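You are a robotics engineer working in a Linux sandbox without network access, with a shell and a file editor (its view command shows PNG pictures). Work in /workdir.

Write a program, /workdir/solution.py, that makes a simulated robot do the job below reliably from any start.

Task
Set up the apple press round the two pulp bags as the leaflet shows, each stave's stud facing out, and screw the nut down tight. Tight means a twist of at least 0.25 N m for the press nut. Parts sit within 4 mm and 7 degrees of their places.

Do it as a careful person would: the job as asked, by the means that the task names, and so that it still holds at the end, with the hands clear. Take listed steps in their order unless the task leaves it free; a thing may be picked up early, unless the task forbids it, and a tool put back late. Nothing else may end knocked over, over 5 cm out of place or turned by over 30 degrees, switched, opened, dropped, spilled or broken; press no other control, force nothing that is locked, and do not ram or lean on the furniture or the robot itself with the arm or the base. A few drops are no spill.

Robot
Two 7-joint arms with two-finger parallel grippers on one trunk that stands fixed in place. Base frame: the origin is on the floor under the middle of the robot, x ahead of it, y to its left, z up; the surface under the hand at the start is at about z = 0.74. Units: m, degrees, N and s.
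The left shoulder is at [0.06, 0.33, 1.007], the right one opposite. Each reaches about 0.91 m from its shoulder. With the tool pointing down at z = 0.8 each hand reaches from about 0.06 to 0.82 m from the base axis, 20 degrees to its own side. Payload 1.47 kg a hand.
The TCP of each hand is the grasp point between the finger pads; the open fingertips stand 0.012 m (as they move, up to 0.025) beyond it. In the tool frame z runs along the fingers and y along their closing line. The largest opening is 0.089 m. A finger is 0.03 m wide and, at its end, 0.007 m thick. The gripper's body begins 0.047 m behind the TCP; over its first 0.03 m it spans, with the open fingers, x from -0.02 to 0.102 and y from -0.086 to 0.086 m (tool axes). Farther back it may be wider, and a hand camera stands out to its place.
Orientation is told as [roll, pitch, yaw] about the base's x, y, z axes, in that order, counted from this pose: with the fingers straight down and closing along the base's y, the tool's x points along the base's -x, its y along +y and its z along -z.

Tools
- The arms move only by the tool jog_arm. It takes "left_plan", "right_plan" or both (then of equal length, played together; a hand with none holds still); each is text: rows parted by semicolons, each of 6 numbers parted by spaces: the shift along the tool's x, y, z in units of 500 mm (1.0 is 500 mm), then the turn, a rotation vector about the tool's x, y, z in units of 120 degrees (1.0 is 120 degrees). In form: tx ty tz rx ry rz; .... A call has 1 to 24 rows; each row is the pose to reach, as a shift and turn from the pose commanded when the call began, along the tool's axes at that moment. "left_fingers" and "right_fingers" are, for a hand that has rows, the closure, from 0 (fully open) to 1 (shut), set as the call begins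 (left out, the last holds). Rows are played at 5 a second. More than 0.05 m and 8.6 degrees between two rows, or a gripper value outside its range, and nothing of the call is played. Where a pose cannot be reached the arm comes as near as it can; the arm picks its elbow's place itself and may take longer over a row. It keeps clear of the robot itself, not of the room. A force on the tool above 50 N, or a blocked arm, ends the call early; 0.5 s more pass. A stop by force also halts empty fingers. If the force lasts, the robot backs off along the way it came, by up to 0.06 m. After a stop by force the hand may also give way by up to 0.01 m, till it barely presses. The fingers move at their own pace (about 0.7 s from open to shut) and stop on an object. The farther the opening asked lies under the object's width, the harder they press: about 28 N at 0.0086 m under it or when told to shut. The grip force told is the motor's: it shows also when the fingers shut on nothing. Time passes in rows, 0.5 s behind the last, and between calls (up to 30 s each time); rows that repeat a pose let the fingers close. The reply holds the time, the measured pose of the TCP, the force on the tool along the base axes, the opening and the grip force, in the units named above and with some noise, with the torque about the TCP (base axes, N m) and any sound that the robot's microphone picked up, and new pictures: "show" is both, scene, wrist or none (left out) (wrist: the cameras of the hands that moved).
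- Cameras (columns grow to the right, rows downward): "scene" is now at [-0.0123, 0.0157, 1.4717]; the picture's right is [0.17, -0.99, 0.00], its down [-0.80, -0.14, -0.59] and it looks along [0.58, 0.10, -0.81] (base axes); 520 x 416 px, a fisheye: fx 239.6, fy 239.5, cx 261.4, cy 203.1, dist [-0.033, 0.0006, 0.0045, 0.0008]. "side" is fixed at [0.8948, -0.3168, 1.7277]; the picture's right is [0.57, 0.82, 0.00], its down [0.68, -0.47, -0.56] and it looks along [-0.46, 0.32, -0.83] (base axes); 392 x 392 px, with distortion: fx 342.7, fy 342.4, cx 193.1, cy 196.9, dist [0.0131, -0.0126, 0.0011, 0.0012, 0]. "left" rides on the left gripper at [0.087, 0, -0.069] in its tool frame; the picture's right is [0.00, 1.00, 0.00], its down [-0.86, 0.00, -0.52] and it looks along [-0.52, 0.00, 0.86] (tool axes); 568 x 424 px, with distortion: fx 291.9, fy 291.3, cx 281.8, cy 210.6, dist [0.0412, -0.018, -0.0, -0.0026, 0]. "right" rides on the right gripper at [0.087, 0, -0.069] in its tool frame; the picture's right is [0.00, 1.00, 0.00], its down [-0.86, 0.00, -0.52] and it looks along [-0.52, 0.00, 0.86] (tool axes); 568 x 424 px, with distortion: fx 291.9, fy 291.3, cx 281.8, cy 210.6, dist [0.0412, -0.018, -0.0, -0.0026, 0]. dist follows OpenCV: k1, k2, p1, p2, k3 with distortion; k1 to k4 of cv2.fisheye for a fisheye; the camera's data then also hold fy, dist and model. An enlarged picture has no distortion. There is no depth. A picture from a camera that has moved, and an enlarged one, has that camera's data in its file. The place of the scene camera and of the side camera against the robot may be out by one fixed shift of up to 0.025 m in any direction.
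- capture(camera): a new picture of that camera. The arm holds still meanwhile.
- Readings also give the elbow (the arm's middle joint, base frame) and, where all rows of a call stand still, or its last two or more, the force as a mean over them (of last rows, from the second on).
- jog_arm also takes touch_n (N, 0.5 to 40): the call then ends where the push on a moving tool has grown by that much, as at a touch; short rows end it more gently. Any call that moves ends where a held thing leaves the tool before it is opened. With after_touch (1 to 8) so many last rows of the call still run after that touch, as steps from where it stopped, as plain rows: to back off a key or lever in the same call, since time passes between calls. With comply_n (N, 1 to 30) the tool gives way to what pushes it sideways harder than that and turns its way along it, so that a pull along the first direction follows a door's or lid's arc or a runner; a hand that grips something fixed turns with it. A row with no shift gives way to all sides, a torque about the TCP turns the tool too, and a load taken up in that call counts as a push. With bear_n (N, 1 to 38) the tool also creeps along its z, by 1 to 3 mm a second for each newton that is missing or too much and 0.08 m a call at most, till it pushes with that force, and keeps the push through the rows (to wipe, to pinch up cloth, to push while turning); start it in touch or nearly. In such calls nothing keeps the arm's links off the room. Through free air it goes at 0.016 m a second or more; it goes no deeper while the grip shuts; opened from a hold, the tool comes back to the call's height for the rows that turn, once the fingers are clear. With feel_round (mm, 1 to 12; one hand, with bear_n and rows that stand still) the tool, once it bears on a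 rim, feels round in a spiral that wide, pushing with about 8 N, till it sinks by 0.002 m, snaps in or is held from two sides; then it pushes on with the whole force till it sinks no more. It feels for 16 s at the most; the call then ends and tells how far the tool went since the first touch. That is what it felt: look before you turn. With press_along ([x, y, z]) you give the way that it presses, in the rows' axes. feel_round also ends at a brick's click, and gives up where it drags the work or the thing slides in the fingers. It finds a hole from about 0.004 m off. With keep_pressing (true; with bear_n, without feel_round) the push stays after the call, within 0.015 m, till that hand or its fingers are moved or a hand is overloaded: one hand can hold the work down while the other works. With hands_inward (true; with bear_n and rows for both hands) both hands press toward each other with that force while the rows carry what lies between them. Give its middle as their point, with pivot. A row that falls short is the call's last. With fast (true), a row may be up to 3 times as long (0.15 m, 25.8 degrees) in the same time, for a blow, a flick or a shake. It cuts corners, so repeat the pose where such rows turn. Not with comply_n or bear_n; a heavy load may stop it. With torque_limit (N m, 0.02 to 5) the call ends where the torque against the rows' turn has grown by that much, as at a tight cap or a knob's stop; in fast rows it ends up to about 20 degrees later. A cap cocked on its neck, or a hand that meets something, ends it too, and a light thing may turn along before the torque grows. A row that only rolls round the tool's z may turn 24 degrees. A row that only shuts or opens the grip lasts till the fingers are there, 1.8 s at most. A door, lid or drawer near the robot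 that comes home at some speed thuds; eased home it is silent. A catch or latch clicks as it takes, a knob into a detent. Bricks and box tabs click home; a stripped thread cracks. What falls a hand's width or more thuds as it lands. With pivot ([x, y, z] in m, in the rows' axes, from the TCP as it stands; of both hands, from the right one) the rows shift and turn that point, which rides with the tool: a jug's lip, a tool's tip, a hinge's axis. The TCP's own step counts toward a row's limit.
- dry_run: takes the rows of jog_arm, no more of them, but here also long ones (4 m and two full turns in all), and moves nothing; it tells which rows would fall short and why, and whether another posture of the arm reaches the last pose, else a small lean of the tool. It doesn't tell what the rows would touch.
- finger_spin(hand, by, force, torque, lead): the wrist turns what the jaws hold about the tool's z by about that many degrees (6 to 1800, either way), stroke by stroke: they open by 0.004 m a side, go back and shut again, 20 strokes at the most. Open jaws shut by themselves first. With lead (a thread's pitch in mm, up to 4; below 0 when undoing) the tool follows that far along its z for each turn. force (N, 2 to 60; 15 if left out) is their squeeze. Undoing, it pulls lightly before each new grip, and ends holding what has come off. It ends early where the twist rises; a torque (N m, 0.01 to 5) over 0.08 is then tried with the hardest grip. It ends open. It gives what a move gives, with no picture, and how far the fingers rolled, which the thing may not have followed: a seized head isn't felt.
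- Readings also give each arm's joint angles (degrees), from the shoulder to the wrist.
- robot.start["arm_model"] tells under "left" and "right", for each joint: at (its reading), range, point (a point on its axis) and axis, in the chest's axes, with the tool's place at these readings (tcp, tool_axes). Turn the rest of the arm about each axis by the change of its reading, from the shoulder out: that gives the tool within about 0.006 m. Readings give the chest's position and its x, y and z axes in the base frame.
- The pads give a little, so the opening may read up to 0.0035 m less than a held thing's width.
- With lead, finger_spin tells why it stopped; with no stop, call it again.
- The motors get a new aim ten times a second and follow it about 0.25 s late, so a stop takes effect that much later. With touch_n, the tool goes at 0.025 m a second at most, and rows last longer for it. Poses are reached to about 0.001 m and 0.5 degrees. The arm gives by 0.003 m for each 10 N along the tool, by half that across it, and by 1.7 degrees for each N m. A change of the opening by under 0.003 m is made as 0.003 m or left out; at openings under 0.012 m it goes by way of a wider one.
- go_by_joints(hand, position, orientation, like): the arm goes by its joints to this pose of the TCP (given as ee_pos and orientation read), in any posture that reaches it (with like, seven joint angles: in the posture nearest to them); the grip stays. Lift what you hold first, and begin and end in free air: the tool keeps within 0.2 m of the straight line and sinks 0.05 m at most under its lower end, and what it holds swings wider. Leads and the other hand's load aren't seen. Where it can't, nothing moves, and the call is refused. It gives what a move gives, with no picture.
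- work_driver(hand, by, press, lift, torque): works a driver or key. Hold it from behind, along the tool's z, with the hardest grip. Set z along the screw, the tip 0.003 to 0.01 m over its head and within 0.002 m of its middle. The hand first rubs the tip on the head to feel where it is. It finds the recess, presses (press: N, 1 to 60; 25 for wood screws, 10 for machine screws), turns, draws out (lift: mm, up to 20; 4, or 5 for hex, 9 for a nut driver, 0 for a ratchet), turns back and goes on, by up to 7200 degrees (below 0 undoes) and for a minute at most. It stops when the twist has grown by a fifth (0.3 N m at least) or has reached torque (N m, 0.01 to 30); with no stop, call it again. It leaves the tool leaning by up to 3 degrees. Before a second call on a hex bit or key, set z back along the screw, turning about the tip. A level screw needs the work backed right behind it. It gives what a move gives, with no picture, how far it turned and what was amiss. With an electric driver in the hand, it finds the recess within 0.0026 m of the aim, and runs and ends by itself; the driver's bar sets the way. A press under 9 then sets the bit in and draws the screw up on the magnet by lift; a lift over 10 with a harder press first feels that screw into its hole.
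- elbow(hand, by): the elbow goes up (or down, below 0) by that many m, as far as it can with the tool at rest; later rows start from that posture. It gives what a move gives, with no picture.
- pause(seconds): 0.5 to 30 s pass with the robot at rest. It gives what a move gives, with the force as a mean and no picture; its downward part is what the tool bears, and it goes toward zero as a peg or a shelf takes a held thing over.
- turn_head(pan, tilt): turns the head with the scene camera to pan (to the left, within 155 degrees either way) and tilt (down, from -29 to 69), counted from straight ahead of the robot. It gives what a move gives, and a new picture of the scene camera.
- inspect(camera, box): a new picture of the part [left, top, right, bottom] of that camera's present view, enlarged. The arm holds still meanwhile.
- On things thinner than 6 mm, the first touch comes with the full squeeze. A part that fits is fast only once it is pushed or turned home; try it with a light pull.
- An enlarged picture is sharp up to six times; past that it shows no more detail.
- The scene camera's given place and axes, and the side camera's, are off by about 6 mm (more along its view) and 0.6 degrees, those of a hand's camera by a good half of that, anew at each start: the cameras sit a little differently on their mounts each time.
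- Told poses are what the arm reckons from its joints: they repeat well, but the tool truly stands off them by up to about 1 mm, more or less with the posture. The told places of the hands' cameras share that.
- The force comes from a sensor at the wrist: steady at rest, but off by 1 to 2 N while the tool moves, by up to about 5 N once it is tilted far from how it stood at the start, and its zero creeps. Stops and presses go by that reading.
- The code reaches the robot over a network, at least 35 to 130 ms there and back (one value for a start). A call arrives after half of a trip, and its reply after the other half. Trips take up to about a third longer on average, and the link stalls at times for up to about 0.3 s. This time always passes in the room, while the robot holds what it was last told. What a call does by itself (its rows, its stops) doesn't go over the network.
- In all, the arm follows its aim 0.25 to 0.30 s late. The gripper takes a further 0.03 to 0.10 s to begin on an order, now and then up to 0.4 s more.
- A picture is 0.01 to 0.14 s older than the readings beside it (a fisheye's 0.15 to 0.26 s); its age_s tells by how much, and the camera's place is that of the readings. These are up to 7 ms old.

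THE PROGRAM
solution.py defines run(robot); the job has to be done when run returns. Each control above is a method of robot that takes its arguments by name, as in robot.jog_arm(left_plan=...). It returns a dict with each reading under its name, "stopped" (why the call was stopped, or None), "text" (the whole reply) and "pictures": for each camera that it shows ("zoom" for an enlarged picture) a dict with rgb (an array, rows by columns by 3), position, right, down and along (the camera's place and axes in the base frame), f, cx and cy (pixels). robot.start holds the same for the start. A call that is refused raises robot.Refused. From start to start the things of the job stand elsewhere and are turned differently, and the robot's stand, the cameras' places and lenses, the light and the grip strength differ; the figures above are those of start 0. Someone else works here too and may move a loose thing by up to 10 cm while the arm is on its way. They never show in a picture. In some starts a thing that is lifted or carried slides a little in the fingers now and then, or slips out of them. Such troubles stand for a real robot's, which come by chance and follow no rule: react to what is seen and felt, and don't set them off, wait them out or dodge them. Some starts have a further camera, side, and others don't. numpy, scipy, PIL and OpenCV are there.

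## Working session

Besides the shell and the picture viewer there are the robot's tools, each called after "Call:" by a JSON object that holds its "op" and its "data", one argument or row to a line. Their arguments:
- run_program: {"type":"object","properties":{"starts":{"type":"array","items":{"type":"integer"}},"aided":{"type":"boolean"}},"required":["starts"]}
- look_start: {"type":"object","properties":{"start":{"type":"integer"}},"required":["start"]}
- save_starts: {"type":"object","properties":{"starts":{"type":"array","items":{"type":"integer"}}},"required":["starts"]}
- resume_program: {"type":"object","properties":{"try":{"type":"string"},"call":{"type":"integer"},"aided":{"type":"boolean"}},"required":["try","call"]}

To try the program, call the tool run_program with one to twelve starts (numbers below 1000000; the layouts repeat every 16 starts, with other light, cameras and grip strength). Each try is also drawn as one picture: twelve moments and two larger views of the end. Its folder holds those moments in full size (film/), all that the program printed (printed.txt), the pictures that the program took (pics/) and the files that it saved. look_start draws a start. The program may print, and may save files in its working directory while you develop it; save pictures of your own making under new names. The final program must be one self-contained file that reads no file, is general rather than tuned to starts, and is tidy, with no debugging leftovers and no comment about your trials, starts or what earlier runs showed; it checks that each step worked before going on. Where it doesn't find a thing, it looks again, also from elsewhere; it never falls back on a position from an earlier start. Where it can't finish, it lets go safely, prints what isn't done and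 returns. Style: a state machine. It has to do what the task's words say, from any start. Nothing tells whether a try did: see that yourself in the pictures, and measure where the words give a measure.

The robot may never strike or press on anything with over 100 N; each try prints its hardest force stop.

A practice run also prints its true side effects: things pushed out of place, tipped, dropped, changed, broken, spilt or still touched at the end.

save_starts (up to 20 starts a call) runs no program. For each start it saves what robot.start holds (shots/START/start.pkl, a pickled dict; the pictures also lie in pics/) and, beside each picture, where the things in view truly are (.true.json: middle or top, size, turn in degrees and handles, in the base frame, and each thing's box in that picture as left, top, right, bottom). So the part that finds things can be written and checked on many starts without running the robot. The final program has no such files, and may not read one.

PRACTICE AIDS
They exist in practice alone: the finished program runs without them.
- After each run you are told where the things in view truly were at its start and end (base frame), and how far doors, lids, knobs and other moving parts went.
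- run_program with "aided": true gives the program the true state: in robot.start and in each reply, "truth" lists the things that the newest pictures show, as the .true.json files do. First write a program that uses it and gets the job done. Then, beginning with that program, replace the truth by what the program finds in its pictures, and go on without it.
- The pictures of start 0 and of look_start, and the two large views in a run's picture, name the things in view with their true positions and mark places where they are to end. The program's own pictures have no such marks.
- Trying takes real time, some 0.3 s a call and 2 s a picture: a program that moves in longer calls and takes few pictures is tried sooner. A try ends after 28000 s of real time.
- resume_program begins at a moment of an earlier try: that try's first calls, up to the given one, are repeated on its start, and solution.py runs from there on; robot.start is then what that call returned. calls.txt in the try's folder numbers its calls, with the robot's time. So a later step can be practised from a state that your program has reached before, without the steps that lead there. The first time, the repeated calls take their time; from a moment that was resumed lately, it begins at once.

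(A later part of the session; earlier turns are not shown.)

```bash
cd /workdir && ls -la . src dev tmp | head -120 && wc -l src/*.py dev/*.py
```

```text
.:
total 144
drwxr-xr-x 10 agent agent  4096 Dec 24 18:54 .
drwxr-xr-x 22 root  root   4096 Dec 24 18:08 ..
drwxr-xr-x  2 agent agent  4096 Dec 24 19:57 dev
drwxr-xr-x  2 agent agent  4096 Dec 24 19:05 exp
drwxr-xr-x  2 agent agent  4096 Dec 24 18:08 pics
drwxr-xr-x 26 agent agent  4096 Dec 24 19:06 runs
drwxr-xr-x 18 agent agent  4096 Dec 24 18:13 shots
-rw-r--r--  1 agent agent 98821 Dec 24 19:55 solution.py
drwxr-xr-x  2 agent agent  4096 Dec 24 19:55 src
drwxr-xr-x  3 agent agent  4096 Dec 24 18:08 start0
drwxr-xr-x  3 agent agent  4096 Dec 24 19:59 tmp

dev:
total 56
drwxr-xr-x  2 agent agent 4096 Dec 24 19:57 .
drwxr-xr-x 10 agent agent 4096 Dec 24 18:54 ..
-rw-r--r--  1 agent agent 2375 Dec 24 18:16 basic.py
-rw-r--r--  1 agent agent  942 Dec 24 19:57 build.py
-rw-r--r--  1 agent agent 6555 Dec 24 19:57 dev_run.py
-rw-r--r--  1 agent agent 3883 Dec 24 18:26 kin0.py
-rw-r--r--  1 agent agent 4753 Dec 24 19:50 lib.py
-rw-r--r--  1 agent agent 9626 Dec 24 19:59 mock.py
-rw-r--r--  1 agent agent  284 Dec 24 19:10 mont.py
-rw-r--r--  1 agent agent 2213 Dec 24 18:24 tools.py

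src:
total 124
drwxr-xr-x  2 agent agent  4096 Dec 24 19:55 .
drwxr-xr-x 10 agent agent  4096 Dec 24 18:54 ..
-rw-r--r--  1 agent agent  7522 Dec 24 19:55 a_geometry.py
-rw-r--r--  1 agent agent  6271 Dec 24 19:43 b_models.py
-rw-r--r--  1 agent agent 11435 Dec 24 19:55 c_views.py
-rw-r--r--  1 agent agent  7099 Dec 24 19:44 d_search.py
-rw-r--r--  1 agent agent  7108 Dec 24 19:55 e_kinds.py
-rw-r--r--  1 agent agent  8452 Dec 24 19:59 f_bench.py
-rw-r--r--  1 agent agent 21072 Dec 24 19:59 g_arms.py
-rw-r--r--  1 agent agent 13652 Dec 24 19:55 h_plans.py
-rw-r--r--  1 agent agent 16171 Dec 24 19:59 i_job.py
-rw-r--r--  1 agent agent    39 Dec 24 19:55 z_run.py

tmp:
total 8296
drwxr-xr-x  3 agent agent    4096 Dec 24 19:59 .
drwxr-xr-x 10 agent agent    4096 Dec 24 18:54 ..
-rw-r--r--  1 agent agent  757706 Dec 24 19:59 a.png
-rw-r--r--  1 agent agent     385 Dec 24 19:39 all.py
-rw-r--r--  1 agent agent 2548610 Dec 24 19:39 b.png
-rw-r--r--  1 agent agent    1727 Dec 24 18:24 ba.py
-rw-r--r--  1 agent agent  962443 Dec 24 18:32 c.png
-rw-r--r--  1 agent agent    8170 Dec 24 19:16 cal.pkl
-rw-r--r--  1 agent agent    1079 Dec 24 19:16 cal.py
-rw-r--r--  1 agent agent    3043 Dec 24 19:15 col.py
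-rw-r--r--  1 agent agent  961554 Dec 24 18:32 d.png
-rw-r--r--  1 agent agent     540 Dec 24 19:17 d1.py
-rw-r--r--  1 agent agent    2447 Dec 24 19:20 d2.py
-rw-r--r--  1 agent agent    1121 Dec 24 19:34 d3.py
-rw-r--r--  1 agent agent    1199 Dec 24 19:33 d4.py
-rw-r--r--  1 agent agent     293 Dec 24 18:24 delta0.pkl
-rw-r--r--  1 agent agent    3795 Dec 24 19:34 det16.pkl
-rw-r--r--  1 agent agent    3795 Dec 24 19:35 det17.pkl
-rw-r--r--  1 agent agent    3795 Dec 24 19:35 det18.pkl
-rw-r--r--  1 agent agent    3795 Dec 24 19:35 det19.pkl
-rw-r--r--  1 agent agent    3795 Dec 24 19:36 det20.pkl
-rw-r--r--  1 agent agent    3795 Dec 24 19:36 det21.pkl
-rw-r--r--  1 agent agent    3795 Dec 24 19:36 det22.pkl
-rw-r--r--  1 agent agent    3795 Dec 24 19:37 det23.pkl
-rw-r--r--  1 agent agent    3795 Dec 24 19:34 det24.pkl
-rw-r--r--  1 agent agent    3624 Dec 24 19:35 det25.pkl
-rw-r--r--  1 agent agent    3795 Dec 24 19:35 det26.pkl
-rw-r--r--  1 agent agent    3795 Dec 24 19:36 det27.pkl
-rw-r--r--  1 agent agent    3795 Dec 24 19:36 det28.pkl
-rw-r--r--  1 agent agent    3795 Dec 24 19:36 det29.pkl
-rw-r--r--  1 agent agent    3795 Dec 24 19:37 det30.pkl
-rw-r--r--  1 agent agent    3795 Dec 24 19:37 det31.pkl
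-rw-r--r--  1 agent agent 1044547 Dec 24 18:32 e.png
-rw-r--r--  1 agent agent  968295 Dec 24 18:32 f.png
-rw-r--r--  1 agent agent     682 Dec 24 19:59 f1.py
-rw-r--r--  1 agent agent  984462 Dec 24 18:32 g.png
-rw-r--r--  1 agent agent     406 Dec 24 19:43 l1.py
-rw-r--r--  1 agent agent    1042 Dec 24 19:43 l2.py
-rw-r--r--  1 agent agent    1289 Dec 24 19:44 l3.py
-rw-r--r--  1 agent agent   47360 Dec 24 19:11 lab.pkl
-rw-r--r--  1 agent agent    1385 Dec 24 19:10 lab.py
-rw-r--r--  1 agent agent    2714 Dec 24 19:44 leaf.pkl
-rw-r--r--  1 agent agent     996 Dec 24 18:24 m1.py
-rw-r--r--  1 agent agent    1015 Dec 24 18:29 m2.py
-rw-r--r--  1 agent agent    3124 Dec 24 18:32 m3.py
-rw-r--r--  1 agent agent    3060 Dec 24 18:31 meas.py
drwxr-xr-x  3 agent agent    4096 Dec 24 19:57 mock
-rw-r--r--  1 agent agent     641 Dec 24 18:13 mont.py
-rw-r--r--  1 agent agent    1865 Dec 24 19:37 o1
-rw-r--r--  1 agent agent    1885 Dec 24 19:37 o2
-rw-r--r--  1 agent agent    1109 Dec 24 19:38 r1.py
-rw-r--r--  1 agent agent    1223 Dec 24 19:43 r2.py
-rw-r--r--  1 agent agent    1211 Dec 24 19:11 t1.py
-rw-r--r--  1 agent agent     213 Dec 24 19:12 v1.py
-rw-r--r--  1 agent agent     317 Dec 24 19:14 v2.py
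-rw-r--r--  1 agent agent     469 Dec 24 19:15 v3.py
-rw-r--r--  1 agent agent     439 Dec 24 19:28 v4.py
   214 src/a_geometry.py
   136 src/b_models.py
   228 src/c_views.py
   137 src/d_search.py
   129 src/e_kinds.py
   181 src/f_bench.py
   423 src/g_arms.py
   235 src/h_plans.py
   355 src/i_job.py
     4 src/z_run.py
    45 dev/basic.py
    15 dev/build.py
   158 dev/dev_run.py
    69 dev/kin0.py
    86 dev/lib.py
   138 dev/mock.py
     7 dev/mont.py
    42 dev/tools.py
  2602 total
```

```bash
cd /workdir && cat src/a_geometry.py src/b_models.py
```

```text
"""Sets up the apple press: bags, ten staves, hoop, half plates, bridge, washer and nut.

Parts are found by colour in the hand cameras' pictures and measured by fitting the edges of their
models. Lying staves are passed from hand to hand to stand them up. Lengths are in metres, angles
in degrees unless named otherwise, and poses are 4 x 4 matrices in the base frame.
"""
import collections
import contextlib
import enum
import functools
import itertools

import cv2
import numpy as np
from scipy import ndimage
from scipy.spatial import ConvexHull
from scipy.spatial.transform import Rotation
from scipy.stats import qmc

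MM = 0.001
X, Y, Z = np.eye(3)
TABLE = 0.74


# ---------------------------------------------------------------- poses

def turn(axis, degrees):
    """Pose that turns about an axis through the origin."""
    return pose(Rotation.from_rotvec(np.radians(degrees) * np.asarray(axis, float)).as_matrix())


def pose(axes=np.eye(3), origin=(0, 0, 0)):
    T = np.eye(4)
    T[:3, :3], T[:3, 3] = axes, origin
    return T


def shift(*by):
    return pose(origin=np.ravel(by))


def frame(origin, y, z):
    """Pose with the given z axis and a y axis as near to y as can be."""
    z = unit(z)
    x = unit(np.cross(y, z))
    return pose(np.column_stack([x, np.cross(z, x), z]), origin)


def twist(x):
    """Pose from a shift and a rotation vector in radians."""
    return pose(Rotation.from_rotvec(x[3:]).as_matrix(), x[:3])


def untwist(T):
    return np.concatenate([T[:3, 3], Rotation.from_matrix(T[:3, :3]).as_rotvec()])


def inverse(T):
    return pose(T[:3, :3].T, -T[:3, :3].T @ T[:3, 3])


def place(T, points):
    return np.asarray(points) @ T[:3, :3].T + T[:3, 3]


def unit(v):
    v = np.asarray(v, float)
    return v / np.maximum(np.linalg.norm(v, axis=-1, keepdims=True), 1e-12)


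def apart(A, B):
    """Distance and angle between two poses."""
    x = untwist(inverse(A) @ B)
    return np.linalg.norm(x[:3]), np.degrees(np.linalg.norm(x[3:]))


def heading(T):
    return np.degrees(np.arctan2(T[1, 0], T[0, 0]))


def raised(T, by):
    return shift(0, 0, by) @ T


def backed(tool, by):
    return tool @ shift(0, 0, -by)


def on_table(x, y, yaw, height=0.0):
    return shift(x, y, TABLE + height) @ turn(Z, yaw)


# ---------------------------------------------------------------- shapes (given in millimetres)

def rectangle(x0, x1, y0, y1):
    return np.array([(x0, y0), (x1, y0), (x1, y1), (x0, y1)], float)


def circle(radius, corners=32, first=0.0):
    a = np.radians(first + np.arange(corners) * 360 / corners)
    return radius * np.column_stack([np.cos(a), np.sin(a)])


def level(outline, z):
    return np.column_stack([outline, np.full(len(outline), z)])


def prism(outline, z0, z1):
    return np.vstack([level(outline, z0), level(outline, z1)])


def box(x0, x1, y0, y1, z0, z1):
    return prism(rectangle(x0, x1, y0, y1), z0, z1)


def ring(inner, outer, z0, z1, pieces):
    """A ring as convex pieces."""
    a, b = circle(inner, pieces), circle(outer, pieces)
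    return [prism(np.array([a[k - 1], b[k - 1], b[k], a[k]]), z0, z1) for k in range(pieces)]


def spaced(a, b, step):
    """Points evenly spread inside a line."""
    n = max(1, round(np.linalg.norm(b - a) / step))
    return a + (np.arange(n)[:, None] + 0.5) / n * (b - a)


def hull_edges(corners):
    """The edges of a convex solid: both ends, and the normals of the two faces that meet."""
    hull = ConvexHull(corners)
    for i, (triangle, beside) in enumerate(zip(hull.simplices, hull.neighbors)):
        for k, j in enumerate(beside):
            n, m = hull.equations[i, :3], hull.equations[j, :3]
            if i < j and n @ m < 0.9999:
                yield corners[triangle[k - 1]], corners[triangle[k - 2]], n, m


def rim_edges(outline, z, hole=False):
    """The edges round a level top face, or round a hole in it."""
    corners = level(outline, z)
    for a, b in zip(corners, np.roll(corners, -1, 0)):
        yield a, b, Z, unit(np.cross(b - a, Z)) * (-1 if hole else 1)


class Solids:
    """A union of convex solids, held as their faces' planes."""

    def __init__(self, pieces):
        self.pieces = [np.asarray(p) * MM for p in pieces]
        self.corners = np.vstack(self.pieces)
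        self.low, self.high = self.corners.min(0), self.corners.max(0)
        self.middle = (self.low + self.high) / 2
        self.radius = np.linalg.norm(self.corners - self.middle, axis=1).max()
        planes = [np.unique(ConvexHull(p).equations.round(6) + 0.0, axis=0) for p in self.pieces]
        self.planes = np.vstack(planes)
        self.first = np.cumsum([0] + [len(p) for p in planes[:-1]])

    def distance(self, points):
        """How far points lie outside, at the least; below zero inside."""
        d = points @ self.planes[:, :3].T + self.planes[:, 3]
        return np.maximum.reduceat(d, self.first, axis=-1).min(-1)

    def hides(self, eye, points, shrink=0.4 * MM):
        """Which points the solids hide from the eye."""
        at_eye = self.planes[:, :3] @ eye + self.planes[:, 3] + shrink
        rate = (points - eye) @ self.planes[:, :3].T
        t = -at_eye / np.where(abs(rate) < 1e-12, 1e-12, rate)
        enter = np.maximum.reduceat(np.where(rate <= -1e-12, t, 0), self.first, axis=1)
        leave = np.minimum.reduceat(np.where(rate > -1e-12, t, 1), self.first, axis=1)
        return (np.maximum(enter, 0) < np.minimum(leave, 1)).any(1)

    def skin(self):
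        """Points on the solids' edges and corners."""
        lines = [spaced(a, b, 5 * MM) for p in self.pieces for a, b, _, _ in hull_edges(p)]
        return np.vstack([self.corners] + lines)

    def scatter(self, count, beyond=0.0):
        """Points spread evenly through the solids' bounding box."""
        return qmc.Halton(3, scramble=False).random(count) * (self.high - self.low + 2 * beyond) + self.low - beyond

    def core(self):
        """Some points inside the solids."""
        points = self.scatter(5000)
        return points[self.distance(points) < -0.5 * MM][:48]

    def nearest(self, points, within):
        """The least distance of any of the points, where it is under `within`."""
        near = ((points > self.low - within) & (points < self.high + within)).all(1)
        return min(within, self.distance(points[near]).min()) if near.any() else within


class Shape(Solids):
    """A part's solids, with points along the edges that a picture can show."""

    def __init__(self, pieces, edges, step=4.0):
        super().__init__(pieces)
        rows = [(p * MM, unit(b - a), n, m) for a, b, n, m in edges for p in spaced(a, b, step)]
        self.points, self.tangents, self.normals, self.others = map(np.array, zip(*rows))
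        self.sharp = (self.normals * self.others).sum(1) < 0.5


def gap(solids, T, others, within):
    """The room between solids at the pose T and other (solids, pose) pairs, up to `within`."""
    middle, back = place(T, solids.middle), inverse(T)
    for other, U in others:
        if np.linalg.norm(place(U, other.middle) - middle) < solids.radius + other.radius + within:
            across = back @ U
            corners = place(across, other.corners)
            if (corners.max(0) > solids.low - within).all() and (corners.min(0) < solids.high + within).all():
                within = solids.nearest(place(across, other.skin), within)
                within = other.nearest(place(inverse(across), solids.skin), within)
    return within


def turned(points, degrees):
    """Points turned about the z axis."""
    n = points.shape[1]
    return points @ turn(Z, degrees)[:n, :n].T


def segment(flat, depth, half_chord, corners=11):
    """Outline of the piece of a disc that lies beyond x = flat."""
    radius = (half_chord ** 2 + depth ** 2) / (2 * depth)
    a = np.linspace(-1, 1, corners) * np.arcsin(half_chord / radius)
    return radius * np.column_stack([np.cos(a), np.sin(a)]) + [flat + depth - radius, 0]


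def rounded(x, y, radius):
    """Outline of a rectangle with round corners."""
    quarter = circle(radius, 12)[:4] + [x - radius, y - radius]
    return np.vstack([quarter, quarter[::-1] * [-1, 1], -quarter, quarter[::-1] * [1, -1]])


def joined(*lists):
    return [item for items in lists for item in items]


def plain(*pieces, also=(), step=4.0):
    """A shape that shows all the edges of its pieces."""
    return Shape(pieces, joined(*map(hull_edges, pieces), also), step)


# The press stands on the table with its spout towards -x. The other parts have z up as they are
# to sit on it, and the spindle as their z axis; a stave has its stud towards x and z.
SOCKET_ANGLES = 18 + 36 * np.arange(10)
SOCKET_RADIUS, SOCKET_MOUTH, PRESS_FLOOR, SPINDLE_TOP = 62 * MM, 52 * MM, 36 * MM, 208 * MM
STAVE_HALF, STUD = 56 * MM, np.array([8, 0, 26]) * MM


def press_shape():
    corner = 1 / np.cos(np.radians(18))
    edges = joined(
        *[rim_edges(turned(rectangle(56.7, 67.4, -15.3, 15.3), a), 52, hole=True) for a in SOCKET_ANGLES],
        rim_edges(circle(71.2 * corner, 10), 52), rim_edges(circle(53.3 * corner, 10), 52, hole=True),
        rim_edges(circle(102.3, 48), 54), rim_edges(circle(98.1, 48), 54, hole=True),
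        list(rim_edges(rectangle(-48, 48, -6, 6), 44))[::2], rim_edges(circle(4.1, 12), 208))
    spindle = np.vstack([prism(circle(7, 12), 30, 203), level(circle(4.1, 12), 208)])
    feet = [prism(circle(12, 6) + spot, 0, 30) for spot in rectangle(-57, 57, -57, 57)]
    return Shape([spindle, prism(circle(102, 24), 29, 36), box(-127, -100, -15, 15, 30, 47), *feet,
                  *ring(99, 102.3, 36, 54, 24), *ring(53.3 * corner, 71.2 * corner, 36, 52, 10)], edges)


def stave_shape():
    board = np.vstack([box(-5, 5, -15, 15, -53, 53), box(-3.5, 3.5, -13.5, 13.5, -56, 56)])
    stud = prism(circle(3.5, 8), 5, 11)[:, [2, 0, 1]] + [0, 0, 26]
    return Shape([board, stud], hull_edges(board), 3), Solids([board])


def hoop_shape():
    ears = [box(-9, 9, 73, 100, 3, 13), box(-9, 9, -100, -73, 3, 13)]
    edges = joined(rim_edges(circle(73.6, 48), 16), rim_edges(circle(69.8, 48), 16, hole=True),
                   [(a, b, -n, -m) for a, b, n, m in rim_edges(circle(73.6, 48), 0, hole=True)],
                   [(a, b, -n, -m) for a, b, n, m in rim_edges(circle(69.8, 48), 0)], *map(hull_edges, ears))
    return Shape(ring(69.8, 73.6, 0, 16, 24) + ears, edges)


def tray_shape():
    outer, inner = rounded(83, 70, 16), rounded(79, 66, 12)
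    wall = [prism(np.array([inner[k - 1], outer[k - 1], outer[k], inner[k]]), 0, 13.5) for k in range(16)]
    return Shape([prism(outer, 0, 4), *wall], rim_edges(rounded(81, 68, 16), 13.5))


def leaflet_shape():
    """A sheet that leans back on its stand."""
    sheet = np.array([(0, -211, 4), (0, 211, 4), (152, 211, 275), (152, -211, 275)])
    edges = [(a, b, unit([-271, 0, 152]), unit((a + b) / 2 - sheet.mean(0)))
             for a, b in zip(sheet, np.roll(sheet, -1, 0))]
    return Shape([np.vstack([sheet, level(rectangle(0, 190, -211, 211), 0)])], edges, 8)


PRESS, (STAVE, BOARD), HOOP, TRAY = press_shape(), stave_shape(), hoop_shape(), tray_shape()
SPOUT = plain(box(-126, -112, -12, 12, 32, 44))
BAG = plain(np.vstack([prism(segment(11, 37, 46.5), 0, 80), level(segment(11, 39, 49.5), 40)]))
PLATE = plain(prism(segment(9, 45, 53.2), 0, 12), box(19, 41, -34, 34, 12, 42), step=3)
BRIDGE = plain(box(-20, 20, -50, 50, 0, 24), also=rim_edges(circle(8, 16), 24, hole=True), step=3)
WASHER = plain(prism(circle(18, 32), 0, 10), also=rim_edges(circle(7.6, 16), 10, hole=True))
NUT = plain(prism(circle(15, 24), 0, 20.5), box(-5, 5, 13, 29, 5, 25), box(-5, 5, -29, -13, 5, 25),
            also=rim_edges(circle(7.4, 16), 20.5, hole=True), step=3)
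RACK = plain(box(-14, 14, -125, 125, 8, 28), box(-24, 24, -125, 125, 0, 8), also=joined(
    *[rim_edges(rectangle(-5.5, 5.5, y - 19, y + 19), 28, hole=True) for y in range(-96, 97, 48)]))
LEAFLET = leaflet_shape()


# ---------------------------------------------------------------- the gripper, in the tool frame

FULL_OPENING = 88.9 * MM


def fingertip(opening):
    """How far the fingertips stand beyond the TCP; the fingers swing on links."""
    return np.sqrt((55 * MM) ** 2 - (opening / 2 - 9 * MM) ** 2) - 30 * MM


def finger_pieces(millimetres):
    y, tip = millimetres / 2, fingertip(millimetres * MM) / MM
    bend = [np.interp(millimetres, (0, 17, 41, 89), at) for at in ((54, 62, 71, 87), (-39, -41, -46, -66))]
    links = np.array([(y + 14, tip - 40), bend, (50, bend[1] - 20), (12, -50), (y + 2, tip - 39)])
    one = [box(-15, 15, y, y + 6.7, tip - 39, tip), box(-9, 9, y + 6, y + 14, tip - 45, tip - 9),
           prism(links, -9, 9)[:, [2, 0, 1]]]
    return one + [piece * [1, -1, 1] for piece in one]


@functools.cache
def fingers(millimetres):
    return Solids(finger_pieces(millimetres))


@functools.cache
def gripper(millimetres):
    body = np.vstack([box(-20, 24, -52, 52, -60, -47), box(-37, 37, -45, 45, -150, -140)])
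    camera = np.vstack([box(75, 110, -13, 13, -100, -65), box(30, 40, -6, 6, -128, -115)])
    return Solids(finger_pieces(millimetres) + [body, camera, box(-55, -25, -17, 17, -120, -80),
                                                prism(circle(52, 8), -290, -150)])


def whole_mm(length):
    return int(round(length / MM))


def fingertip_shape():
    """The open fingertips' outline as the hand's own camera sees it."""
    ends = [((-15.1, 44.9, -22), (-15.1, 44.9, 7)), ((-11, 44.9, 11), (11, 44.9, 11)),
            ((15.3, 47.4, 10.2), (15.3, 51.1, 10.2)), ((15.3, 52.15, -2), (15.3, 52.15, 7.2))]
    edges = [(*np.multiply(pair, [1, side, 1]), X, Z) for pair in ends for side in (1, -1)]
    return Shape(finger_pieces(89), edges, 2.5)


FINGERTIPS = fingertip_shape()
```

```bash
cd /workdir && cat src/c_views.py
```

```text
# ---------------------------------------------------------------- pictures and edge fitting

class Camera:
    """A hand camera: where it sits on the tool, and how it shows colours."""

    def __init__(self, picture, tool):
        axes = np.column_stack([picture['right'], picture['down'], picture['along']])
        self.mount = self.told = inverse(tool) @ pose(Rotation.from_matrix(axes).as_matrix(), picture['position'])
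        self.f, self.centre = picture['f'], np.array([picture['cx'], picture['cy']])
        self.size = np.array(picture['rgb'].shape[1::-1])
        self.table_tone = None

    def learn_colours(self, views):
        self.table_tone = table_tone(views)
        colours.cache_clear()

    def aimed(self, eye, target, yaw, above=6):
        """Tool pose that shows the target a little above the picture's middle, turned by yaw."""
        along = unit(np.subtract(target, eye))
        return frame(eye, np.cross(along, turn(Z, yaw)[:3, 1]), along) @ turn(X, -above) @ inverse(self.mount)

    def window(self, tool, target, radius):
        """The part of the picture that holds a ball round the target."""
        x = place(inverse(tool @ self.mount), target)
        half = np.clip(radius / x[2] * self.f / self.size[1], 1 / 12, 1 / 2) * self.size
        middle = np.clip(x[:2] / x[2] * self.f + self.centre, half, self.size - half)
        return np.concatenate([middle - half, middle + half]).round().astype(int).tolist()


class View:
    """One picture without distortion, with the state of the hand that took it."""

    def __init__(self, picture, camera, tool, opening):
        self.camera, self.tool, self.opening = camera, tool, opening
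        self.f, self.centre = picture['f'], np.array([picture['cx'], picture['cy']])
        self.rgb = picture['rgb']
        self.size = np.array(self.rgb.shape[1::-1])
        self.lens = np.array([[self.f, 0, self.centre[0]], [0, self.f, self.centre[1]], [0, 0, 1]])
        if 'dist' in picture:
            given = self.lens.copy()
            given[1, 1] = picture['fy']
            maps = cv2.initUndistortRectifyMap(given, np.asarray(picture['dist']), None, self.lens,
                                               self.size.tolist(), cv2.CV_32FC1)
            self.rgb = cv2.remap(self.rgb, *maps, cv2.INTER_CUBIC, borderMode=cv2.BORDER_REPLICATE)

    def smooth(self):
        return cv2.GaussianBlur(self.rgb.astype(np.float32), (0, 0), 0.6)

    @property
    def pose(self):
        return self.tool @ self.camera.mount

    def project(self, points):
        """Pixels and depths of points in the base frame."""
        q = place(inverse(self.pose), points)
        return q[..., :2] / np.maximum(q[..., 2:], 1e-3) * self.f + self.centre, q[..., 2]

    def frames(self, points, border):
        pixels, depth = self.project(points)
        return (depth > 0.02) & (pixels > border).all(-1) & (pixels < self.size - 1 - border).all(-1)

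    def shows(self, points, border=3, blockers=()):
        """Which points are in the picture, and not behind the own fingers or a blocker."""
        seen, eye = self.frames(points, border), self.pose[:3, 3]
        for solids, T in [(fingers(whole_mm(self.opening)), self.tool), *blockers]:
            rays, to_middle = unit(points - eye), place(T, solids.middle) - eye
            near = seen & (np.linalg.norm(np.cross(rays, to_middle), axis=-1) < solids.radius)
            if near.any():
                seen[near] = ~solids.hides(place(inverse(T), eye), place(inverse(T), points[near]))
        return seen


def sample(image, pixels):
    pixels = pixels.astype(np.float32)
    return cv2.remap(image, pixels[..., 0], pixels[..., 1], cv2.INTER_LINEAR,
                     borderMode=cv2.BORDER_REPLICATE)


def find_edges(view, pixels, along, reach):
    """For each pixel, the offset across `along` to the best edge within reach, and its contrast."""
    step = max(0.5, reach / 10)
    offsets = step * np.arange(-np.ceil(reach / step) - 2, np.ceil(reach / step) + 3)
    across = along[:, ::-1] * [-1, 1]
    line = pixels[:, None] + offsets[:, None] * across[:, None]
    colour = sum(sample(view.smooth, line + s * along[:, None]) for s in (-1.5, 0, 1.5)) / 3
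    change = colour[:, 2:] - colour[:, :-2]
    grey = change.mean(2, keepdims=True)
    slope = np.sqrt(grey[..., 0] ** 2 + 3 * ((change - grey) ** 2).sum(2))
    slope /= colour.mean((1, 2))[:, None] + 25
    before, peak, after = slope[:, :-2], slope[:, 1:-1], slope[:, 2:]
    offsets = offsets[2:-2]
    merit = np.sqrt(peak) * (peak >= before) * (peak > after) * np.exp(-0.8 * (offsets / reach) ** 2)
    i, k = np.arange(len(pixels)), merit.argmax(1)
    bend = np.minimum(before[i, k] - 2 * peak[i, k] + after[i, k], -1e-9)
    offset = offsets[k] + step * np.clip((before[i, k] - after[i, k]) / (2 * bend), -0.5, 0.5)
    return offset, peak[i, k] * (merit[i, k] > 0)


def visible_edges(shape, T, view, blockers):
    """Which of the shape's edge points a view should show."""
    eye = place(inverse(T), view.pose[:3, 3])
    sight = unit(eye - shape.points)
    one, other = (sight * shape.normals).sum(1), (sight * shape.others).sum(1)
    seen = (np.maximum(one, other) > 0.12) & (shape.sharp | (np.minimum(one, other) < 0))
    seen &= abs((sight * shape.tangents).sum(1)) < 0.93
    if seen.any():
        seen[seen] = ~shape.hides(eye, shape.points[seen])
        seen[seen] = view.shows(place(T, shape.points[seen]), 5, blockers)
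    return seen


class Match:
    """How the edges in one view lie against a shape's edges, as weighted linear equations.

    `rows @ x = gaps` asks for the twist x of the shape, in its own frame, that closes the gaps.
    """

    def __init__(self, shape, T, view, reach, seen):
        points, tangents = shape.points[seen], shape.tangents[seen]
        pixels, depth = view.project(place(T, points))
        along = unit(view.project(place(T, points + 0.1 * MM * tangents))[0] - pixels)
        pixel = np.median(depth) / view.f
        reach = max(reach, 1.5 * pixel)
        offset, contrast = find_edges(view, pixels, along, reach / pixel)
        across = along[:, ::-1] * [-1, 1]
        slant = (across * (pixels - view.centre)).sum(1) / view.f
        normal = np.column_stack([across, -slant]) @ (inverse(T) @ view.pose)[:3, :3].T
        self.rows = np.hstack([normal, np.cross(points, normal)])
        self.gaps = offset * depth / view.f
        clear = np.clip((contrast - 0.02) / 0.06, 0, 1)
        self.scale = max(0.5 * pixel, 0.3 * reach)
        self.trust = clear / (1.5 * pixel + 0.4 * MM) ** 2
        self.agreement = clear * np.exp(-0.5 * (self.gaps / (0.6 * pixel + 0.3 * MM)) ** 2)


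def solve_matches(matches, maps, spread, towards):
    """Robust least squares for unknowns x with a prior; `maps` give each match's twist from x."""
    rows = np.vstack([m.rows @ A for m, A in zip(matches, maps)])
    gaps, trust = (np.concatenate([getattr(m, k) for m in matches]) for k in ('gaps', 'trust'))
    scale = np.concatenate([np.full(len(m.gaps), m.scale) for m in matches])
    prior, x = spread ** -2.0, np.zeros(len(spread))
    for widen in (2.0, 1.4, 1.0, 1.0):
        weight = trust / (1 + ((rows @ x - gaps) / (widen * scale)) ** 2) ** 2
        information = rows.T @ (rows * weight[:, None]) + np.diag(prior)
        x = np.linalg.solve(information, rows.T @ (weight * gaps) + prior * towards)
    return x


def spread(x, y, z, about_x, about_y, about_z):
    """How far a pose may be out along and about its own axes (millimetres, degrees)."""
    return np.concatenate([np.array([x, y, z]) * MM, np.radians([about_x, about_y, about_z])]) + 1e-6


class Fit:
    """A shape's pose fitted to the edges in some views.

    `quality` is the share of the edges due to be seen that were found, and `count` their number. `cover`
    is for the share of the shape that has the right colour. Each view may be shifted a little, as the
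    arm that carries it stands off.
    """

    def __init__(self, shape, guess, views, allowed, reaches=(4, 2.5, 1.5, 1), blockers=(), play=0.5):
        self.pose, self.quality, self.count, self.cover = guess, 0.0, 0, 0.0
        slips = np.zeros((len(views), 3))
        for k, reach in enumerate([*reaches, reaches[-1]]):
            if k in (0, len(reaches) - 1):
                seen = [visible_edges(shape, self.pose, view, blockers) for view in views]
            used = [i for i in range(len(views)) if seen[i].sum() > 3]
            if not used:
                return
            matches = [Match(shape, self.pose @ shift(slips[i]), views[i], reach * MM, seen[i]) for i in used]
            maps = np.tile(np.eye(6, 6 + slips.size), (len(used), 1, 1))
            for A, i in zip(maps, used):
                A[:3, 6 + 3 * i:9 + 3 * i] = np.eye(3)
            spreads = np.concatenate([allowed, np.full(slips.size, play * MM)])
            towards = np.concatenate([untwist(inverse(self.pose) @ guess), -slips.ravel()])
            x = solve_matches(matches, maps, spreads, towards)
            self.pose = self.pose @ twist(x[:6])
            slips += x[6:].reshape(-1, 3)
        agreement = np.concatenate([m.agreement for m in matches])
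        self.quality, self.count = agreement.sum() / (len(agreement) + 8), len(agreement)

    @property
    def merit(self):
        return self.quality + self.cover

    def convinces(self, quality):
        return self.quality > quality and self.cover > 0.4


def adjoint(T):
    """Matrix that takes a twist in the frame T to the frame that T is given in."""
    A = np.kron(np.eye(2), T[:3, :3])
    A[:3, 3:] = np.cross(T[:3, 3], T[:3, :3].T).T
    return A


def calibrate(press, views):
    """Fits the cameras' mounts and the press's pose together, by the press and the open fingers."""
    cameras = list(dict.fromkeys(view.camera for view in views))
    first_slip = 6 + 6 * len(cameras)
    spreads = np.concatenate([spread(10, 10, 0.3, 0.02, 0.02, 5),
                              np.tile(spread(4, 4, 4, 0.4, 0.4, 0.4), len(cameras)),
                              np.tile(spread(0.5, 0.5, 0.5, 0.05, 0.05, 0.05), len(views))])
    state, guess = np.zeros(len(spreads)), press
    for camera in cameras:
        camera.mount = camera.told
    for step, reach in enumerate((8, 7, 6, 5, 4, 3, 2.5, 2, 1.5, 1, 1)):
        matches, maps = [], []
        for i, view in enumerate(views):
            mount, slip = 6 + 6 * cameras.index(view.camera), first_slip + 6 * i
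            shown = press @ twist(state[slip:slip + 6])
            for shape, T, moves in ((PRESS, shown, (0, slip)), (FINGERTIPS, view.tool, ())):
                seen = visible_edges(shape, T, view, ()) if moves else view.frames(place(T, shape.points), 5)
                if seen.sum() > 3 and (step > 2 or not moves):
                    matches.append(Match(shape, T, view, reach * MM, seen))
                    maps.append(np.zeros((6, len(state))))
                    maps[-1][:, mount:mount + 6] = -adjoint(inverse(T) @ view.pose)
                    for column in moves:
                        maps[-1][:, column:column + 6] = np.eye(6)
        state += solve_matches(matches, maps, spreads, -state)
        press = guess @ twist(state[:6])
        for k, camera in enumerate(cameras):
            camera.mount = camera.told @ twist(state[6 + 6 * k:12 + 6 * k])
    return press, np.concatenate([m.agreement for m in matches]).mean()
```

```bash
cd /workdir && cat src/d_search.py src/e_kinds.py
```

```text
# ---------------------------------------------------------------- finding things by their colours

WOOD, PALE, RED, WHITE, GREY = np.eye(5, dtype=np.float32)
CELL = 4 * MM


def tones(rgb):
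    """Redness, yellowness and lightness on a log scale."""
    red, green, blue = np.moveaxis(np.log(np.maximum(rgb, 0) + 6), -1, 0)
    return np.stack([red - green, green - blue, (red + green + blue) / 3], -1)


def table_tone(views):
    """The commonest colour on the bench as these views show it."""
    spots = np.mgrid[0.3:0.7:0.01, -0.55:0.55:0.01, TABLE:TABLE + 0.5].reshape(3, -1).T
    found = np.vstack([tones(sample(v.smooth, v.project(spots[v.shows(spots)])[0][None])[0]) for v in views])
    tone = np.median(found, 0)
    for within in (0.12, 0.08):
        tone = np.median(found[np.linalg.norm((found - tone)[:, :2], axis=1) < within], 0)
    return tone.astype(np.float32)


def silhouette(view, solids, T, grow):
    mask = np.zeros(view.size[::-1], np.uint8)
    for piece in solids.pieces:
        corners, depth = view.project(place(T, piece))
        if (depth > 0.01).any():
            cv2.fillConvexPoly(mask, cv2.convexHull(corners[depth > 0.01].round().astype(np.int32)), 1)
    return cv2.dilate(mask, np.ones((2 * grow + 1,) * 2)) > 0


@functools.lru_cache(20)
def colours(view):
    """How much each pixel looks like each colour; grey counts in thin lines only."""
    def ramp(x, start, end):
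        return np.clip((x - start) / (end - start), 0, 1)
    red, yellow, light = np.moveaxis(tones(view.smooth) - view.camera.table_tone, -1, 0)
    wood = ramp(yellow, 0.06, 0.16) * ramp(red - 0.45 * yellow, -0.16, -0.09) * ramp(red - yellow, 0.2, 0.05)
    pale = ramp(light, 0.15, 0.45) * ramp(red, 0.0, -0.07) * ramp(yellow, -0.12, -0.04)
    white = ramp(light, 0.1, 0.35) * ramp(yellow, -0.02, -0.09)
    grey = ramp(red + yellow, -0.08, -0.22) * ramp(light, 0.2, 0.0)
    grey = cv2.morphologyEx(grey, cv2.MORPH_TOPHAT, np.ones((int(view.f / 12),) * 2))
    return np.dstack([wood, pale, ramp(red - yellow, 0.15, 0.4), white, grey])


def unexplained(view, colour, known):
    """A colour's share in each pixel and that pixel's weight, leaving out the fingers and known parts."""
    maps, weight = colours(view), 1 - silhouette(view, fingers(whole_mm(view.opening)), view.tool, 4).astype(np.float32)
    for part in known:
        mask = silhouette(view, *part.body, 1)
        weight[mask] *= np.clip(1 - maps[mask] @ (part.kind.colour > 0), 0, 1)
    return np.dstack([maps @ colour * weight, weight])


def coverage(shape, T, colour, views, blockers):
    """The share of a shape that has its colour, just inside its edges."""
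    points = place(T, shape.points - 2 * MM * unit(shape.normals + shape.others))
    pixels = [view.project(points[view.shows(points, 3, blockers)])[0].round().astype(int) for view in views]
    found = np.concatenate([colours(view)[at[:, 1], at[:, 0]] @ colour for view, at in zip(views, pixels)])
    return found.sum() / (len(found) + 1)


class Rest:
    """A way for a shape to lie over the origin, and the turns to try it in.

    The part of the shape that tells it best lies higher than `above` and at an x under `before`.
    """

    def __init__(self, shape, span, step, tipped=np.eye(4), height=0.0, above=0.0, before=1.0):
        middle, lowest = place(tipped, shape.middle), place(tipped, shape.corners)[:, 2].min()
        self.shape, self.pose = shape, shift(-middle[0], -middle[1], height - lowest) @ tipped
        self.yaws, self.above, self.before = np.arange(0, span, step) - span // 2, above, before

    def probes(self):
        """Some points inside the shape, and some a little outside that it seldom covers from above."""
        points = self.shape.scatter(20000, 8 * MM)
        points = points[(place(self.pose, points)[:, 2] > self.above) & (points[:, 0] < self.before)]
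        distance = self.shape.distance(points)
        inside, outside = points[distance < -0.5 * MM], points[(distance > 3 * MM) & (distance < 8 * MM)][:600]
        eyes = place(inverse(self.pose), level(circle(0.25, 8, 22), 0.45))
        covered = np.mean([self.shape.hides(eye, 2 * outside - eye) for eye in eyes], 0)
        return place(self.pose, inside[:48]), place(self.pose, outside[covered < 0.55][:64])


class Space:
    """A grid over a part of the bench that tells in what share of the views each cell has a colour."""

    def __init__(self, views, low, high, colour, known):
        self.low = np.array([*low, TABLE])
        self.size = np.ceil(np.subtract(high, low) / CELL).astype(int)
        self.maps = [(view, unexplained(view, colour, known)) for view in views]
        self.layers = {}

    def layer(self, k):
        if k not in self.layers:
            grid = np.array([[0, CELL, self.low[0]], [CELL, 0, self.low[1]], [0, 0, TABLE + k * CELL], [0, 0, 1]])
            total = sum(cv2.warpPerspective(maps, view.lens @ inverse(view.pose)[:3] @ grid, self.size[::-1].tolist(),
                                            flags=cv2.INTER_LINEAR | cv2.WARP_INVERSE_MAP) for view, maps in self.maps)
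            self.layers[k] = total[..., 0] / (total[..., 1] + 0.5)
        return self.layers[k]

    def likeness(self, inside, outside):
        """For each place on the bench, how full of the colour the inside probes are and how free the others."""
        edge = int(abs(np.vstack([inside, outside])).max() / CELL) + 2
        shares = np.zeros((2, *self.size + 2 * edge), np.float32)
        for share, points in zip(shares, (inside, outside)):
            for i, j, k in np.round(points / CELL).astype(int):
                share[edge - i:, edge - j:][:self.size[0], :self.size[1]] += self.layer(k)
            share /= len(points)
        return (shares[0] ** 2 * (1 - shares[1]))[edge:-edge, edge:-edge]

    def guesses(self, rests):
        """The likeliest places for a shape in turn, each as a list of poses with the best first."""
        stances = [turn(Z, yaw) @ rest.pose for rest in rests for yaw in rest.yaws]
        maps = np.array([self.likeness(*(turned(points, yaw) for points in rest.probes))
                         for rest in rests for yaw in rest.yaws])
        best = maps.max(0)
        peaks = np.argwhere((best == ndimage.maximum_filter(best, 5)) & (best > 0.05))
        for peak in sorted(peaks, key=lambda peak: -best[tuple(peak)]):
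            corner = np.maximum(peak - 2, 0)
            near = maps[:, corner[0]:peak[0] + 3, corner[1]:peak[1] + 3]
            poses = []
            for k in np.argsort(-near.max((1, 2)))[:12]:
                cell = corner + np.unravel_index(near[k].argmax(), near[k].shape)
                poses.append(shift(self.low + [*cell * CELL, 0]) @ stances[k])
            yield poses


def best_views(views, point, count):
    """The views that show a point largest and nearest to their middle."""
    def merit(view):
        x = place(inverse(view.pose), point)
        return view.f * x[2] / (x @ x)
    return sorted((view for view in views if view.shows(point[None])[0]), key=merit, reverse=True)[:count]


# ---------------------------------------------------------------- the kinds of things

class Grasp:
    """A way to hold a part, from where the fingertips' middle goes (millimetres, in the part's frame).

    The fingers may stop short of that by up to `short`; `cost` tells how much other grasps are preferred.
    """

    def __init__(self, tip, closing, way, width, short, cost):
        self.width, self.short, self.cost = width * MM, short * MM, cost
        self.pose = frame(np.multiply(tip, MM), closing, way) @ shift(0, 0, -fingertip(self.width))


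def grasps(tip, closing, way, width, lean=0, short=0, cost=0.0):
    """A grasp that leans about its closing line, with the hand either way round."""
    way = turn(closing, lean)[:3, :3] @ way
    return [Grasp(tip, side * closing, way, width, short, cost + abs(lean) / 60) for side in (1, -1)]


def stave_grasps():
    """By the faces at the top end, as a stave is set in; the same at the bottom end; and all other ways."""
    setting, reverse = (
        joined(*[grasps((0, side * aside, end * (56 - depth)), X, -end * Z, 10, side * end * lean,
                        cost=abs(lean - 21) / 40)
                 for side in (1, -1) for lean, depth, aside in ((21, 18, 4), (28, 17, 6), (16, 16, 0), (36, 11, 6))])
        for end in (1, -1))
    flat = joined(*[grasps((face * (6.5 - abs(lean) / 5), 0, z), Y, face * X, 30, lean, 6, abs(z + 4) / 25)
                    for face in (1, -1) for z in (-4, 4, -12, 12, -22, 22, -34, 34, -46, 46)
                    for lean in (0, 14, -14, 28, -28)])
    on_edge = joined(*[grasps((0, edge * 8, z), X, edge * Y, 10, lean, 6, 0.3)
                       for edge in (1, -1) for z in (-4, -22, -40) for lean in (0, 25, -25)])
    steep = joined(*[grasps((0, 0, z), Y, face * X, 30, lean, 0, 0.2 + abs(z + 8) / 25)
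                     for face in (1, -1) for z in (-8, -24, -40, 30) for lean in (45, -45, 65, -65)])
    return setting, reverse, flat + on_edge + steep


def bag_grasps():
    return joined(*[grasps((30, side * aside, 56), X, -Z, 38, -side * lean, cost=(aside - 24) / 10)
                    for side in (1, -1) for aside in (24, 26) for lean in (10, 22)])


def hoop_grasps():
    return joined(*[grasps((0, side * 91, 1.5 + abs(lean) / 4), X, -Z, 18, lean, 2)
                    for side in (1, -1) for lean in (0, 15, -15)])


def plate_grasps():
    return joined(*[grasps((x, 0, z), Y, -Z, 68, lean, cost=cost) for x, z, lean, cost in (
        (19, 27, 12, 0), (19, 30, 0, 0.3), (16, 30, 12, 0.4), (17, 31, 24, 0.4), (17, 33, -12, 0.8))])


def bridge_grasps():
    return joined(*[grasps((0, y, 7 + abs(lean) / 5), X, -Z, 40, lean, 6, abs(y) / 30)
                    for y in (0, 20, -20, 36, -36) for lean in (0, 20, -20)])


def washer_grasps():
    return joined(*[grasps((0, 0, 1.3), turn(Z, a)[:3, 0], -Z, 36, short=2) for a in range(0, 180, 20)])


def nut_grasps():
    return grasps((0, 0, 4), X, -Z, 30, short=6) + grasps((0, 0, 6), Y, -Z, 58, short=4, cost=1.0)


def turns(step, span=360):
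    return [turn(Z, a) for a in range(0, span, step)]


class Kind:
    """What all parts of one kind have in common.

    `rests` are the ways they may lie, `sure` is the quality of a fit that leaves no doubt, and
    `lookalikes` are small changes of pose that a fit may have missed. `seats` lists their places on the
    press, each in all its turns. A part is lined up at `entry` from its seat, in its own frame, and then
    goes straight down, held by one of the `setting` grasps. `slack` is the room to leave at each open
    finger, and `stances` are the ways to put a part down.
    """

    def __init__(self, name, shape, count, colour, rests, sure=0.6, lookalikes=(), seats=(), entry=(0, 0, 0),
                 setting=(), other=(), slack=(4.5, 3, 2), stances=(np.eye(4),)):
        self.name, self.shape, self.count, self.colour, self.rests = name, shape, count, colour, rests
        self.sure, self.lookalikes, self.seats, self.entry = sure, lookalikes, seats, np.multiply(entry, MM)
        self.setting, self.grasps, self.slack = setting, [*setting, *other], np.multiply(slack, MM)
        self.stances = stances


def seats_at(height, *groups):
    return [[raised(T, height * MM) for T in group] for group in groups]


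STAVE_RESTS = [Rest(BOARD, 180, 7.5, turn(Y, 90), height * MM) for height in (3, 16)] + [
    Rest(BOARD, 360, 7.5 if slope < 40 else 15, turn(Y, 90 - slope), 2 * MM) for slope in (10, 20, 32, 48, 70)] + [
    Rest(BOARD, 180, 15), Rest(BOARD, 180, 7.5, turn(X, 90))]
STAVE_TWINS = [np.eye(4), turn(X, 180), turn(Y, 180), turn(Z, 180)]
STAVE_TOPS, STAVE_BOTTOMS, STAVE_SIDES = stave_grasps()
HALVES = [turn(Z, 90)], [turn(Z, -90)]

BASES = Kind('press base', PRESS, 1, RED, [Rest(PRESS, 36, 9, above=30 * MM)], lookalikes=turns(6, 36))
LEAFLETS = Kind('leaflet', LEAFLET, 1, WHITE, [Rest(LEAFLET, 90, 2, before=30 * MM)], 0.4,
                [shift(0, y * MM, 0) for y in (-30, -15, 15, 30)])
RACKS = Kind('rack', RACK, 2, PALE + 0.6 * WOOD, [Rest(RACK, 180, 4, above=20 * MM)],
             lookalikes=[shift(0, y * MM, 0) for y in (-48, -20, -10, 10, 20, 48)])
TRAYS = Kind('tray', TRAY, 1, WHITE, [Rest(TRAY, 180, 6, above=6 * MM)], 0.5,
             [turn(Z, 90)] + [shift(*by * MM, 0) for by in circle(10, 6)])
BAGS = Kind('bag', BAG, 2, PALE + 0.8 * WOOD, [Rest(BAG, 360, 8, height=2 * MM, above=68 * MM)], 0.5,
            [shift(x * MM, 0, 0) @ T for x in (-8, 8) for T in turns(360)] + [shift(0.058, 0, 0) @ turn(Z, 180)],
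            seats_at(36, *HALVES), (12, 0, 26), bag_grasps(), slack=(6, 4))
STAVES = Kind('stave', STAVE, 10, WOOD, STAVE_RESTS, 0.62,
              [shift(0, 0, z * MM) for z in (-18, -9, 9, 18)] + [shift(x * MM, 0, 0) for x in (-9, 9)]
              + [turn(Z, a) for a in (-25, 25, 90)],
              seats_at(92, *[[turn(Z, a) @ shift(SOCKET_RADIUS, 0, 0)] for a in SOCKET_ANGLES]), (22, 0, 28),
              STAVE_TOPS, STAVE_BOTTOMS + STAVE_SIDES, stances=[turn(Y, a) for a in range(0, 360, 90)])
HOOPS = Kind('hoop', HOOP, 1, GREY, [Rest(HOOP, 180, 6)], 0.55, turns(10, 180), seats_at(121.5, turns(180)),
             (0, 0, 45), hoop_grasps())
PLATES = Kind('half plate', PLATE, 2, WOOD, [Rest(PLATE, 360, 10)], 0.6, [shift(0.06, 0, 0) @ turn(Z, 180)],
              seats_at(116, *HALVES), (14, 0, 42), plate_grasps())
BRIDGES = Kind('bridge', BRIDGE, 1, PALE + 0.5 * WOOD, [Rest(BRIDGE, 180, 7.5)], 0.6, (),
               seats_at(158, turns(180)), (0, 0, 62), bridge_grasps())
WASHERS = Kind('washer', WASHER, 1, WHITE, [Rest(WASHER, 1, 1)], 0.55, (), seats_at(182, turns(30)),
               (0, 0, 38), washer_grasps())
NUTS = Kind('nut', NUT, 1, RED, [Rest(NUT, 180, 12)], 0.55, turns(30, 180), seats_at(203, turns(30)),
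            (0, 0, 17), nut_grasps())
KINDS = BASES, LEAFLETS, RACKS, BAGS, TRAYS, BRIDGES, HOOPS, WASHERS, NUTS, PLATES, STAVES

# The leaflet's steps: a kind of part, and the seats to fill with it.
STEPS = [(BAGS, (0, 1)), (STAVES, range(5)), (STAVES, range(5, 10)), (HOOPS, (0,)), (PLATES, (0, 1)),
         (BRIDGES, (0,)), (WASHERS, (0,)), (NUTS, (0,))]
```

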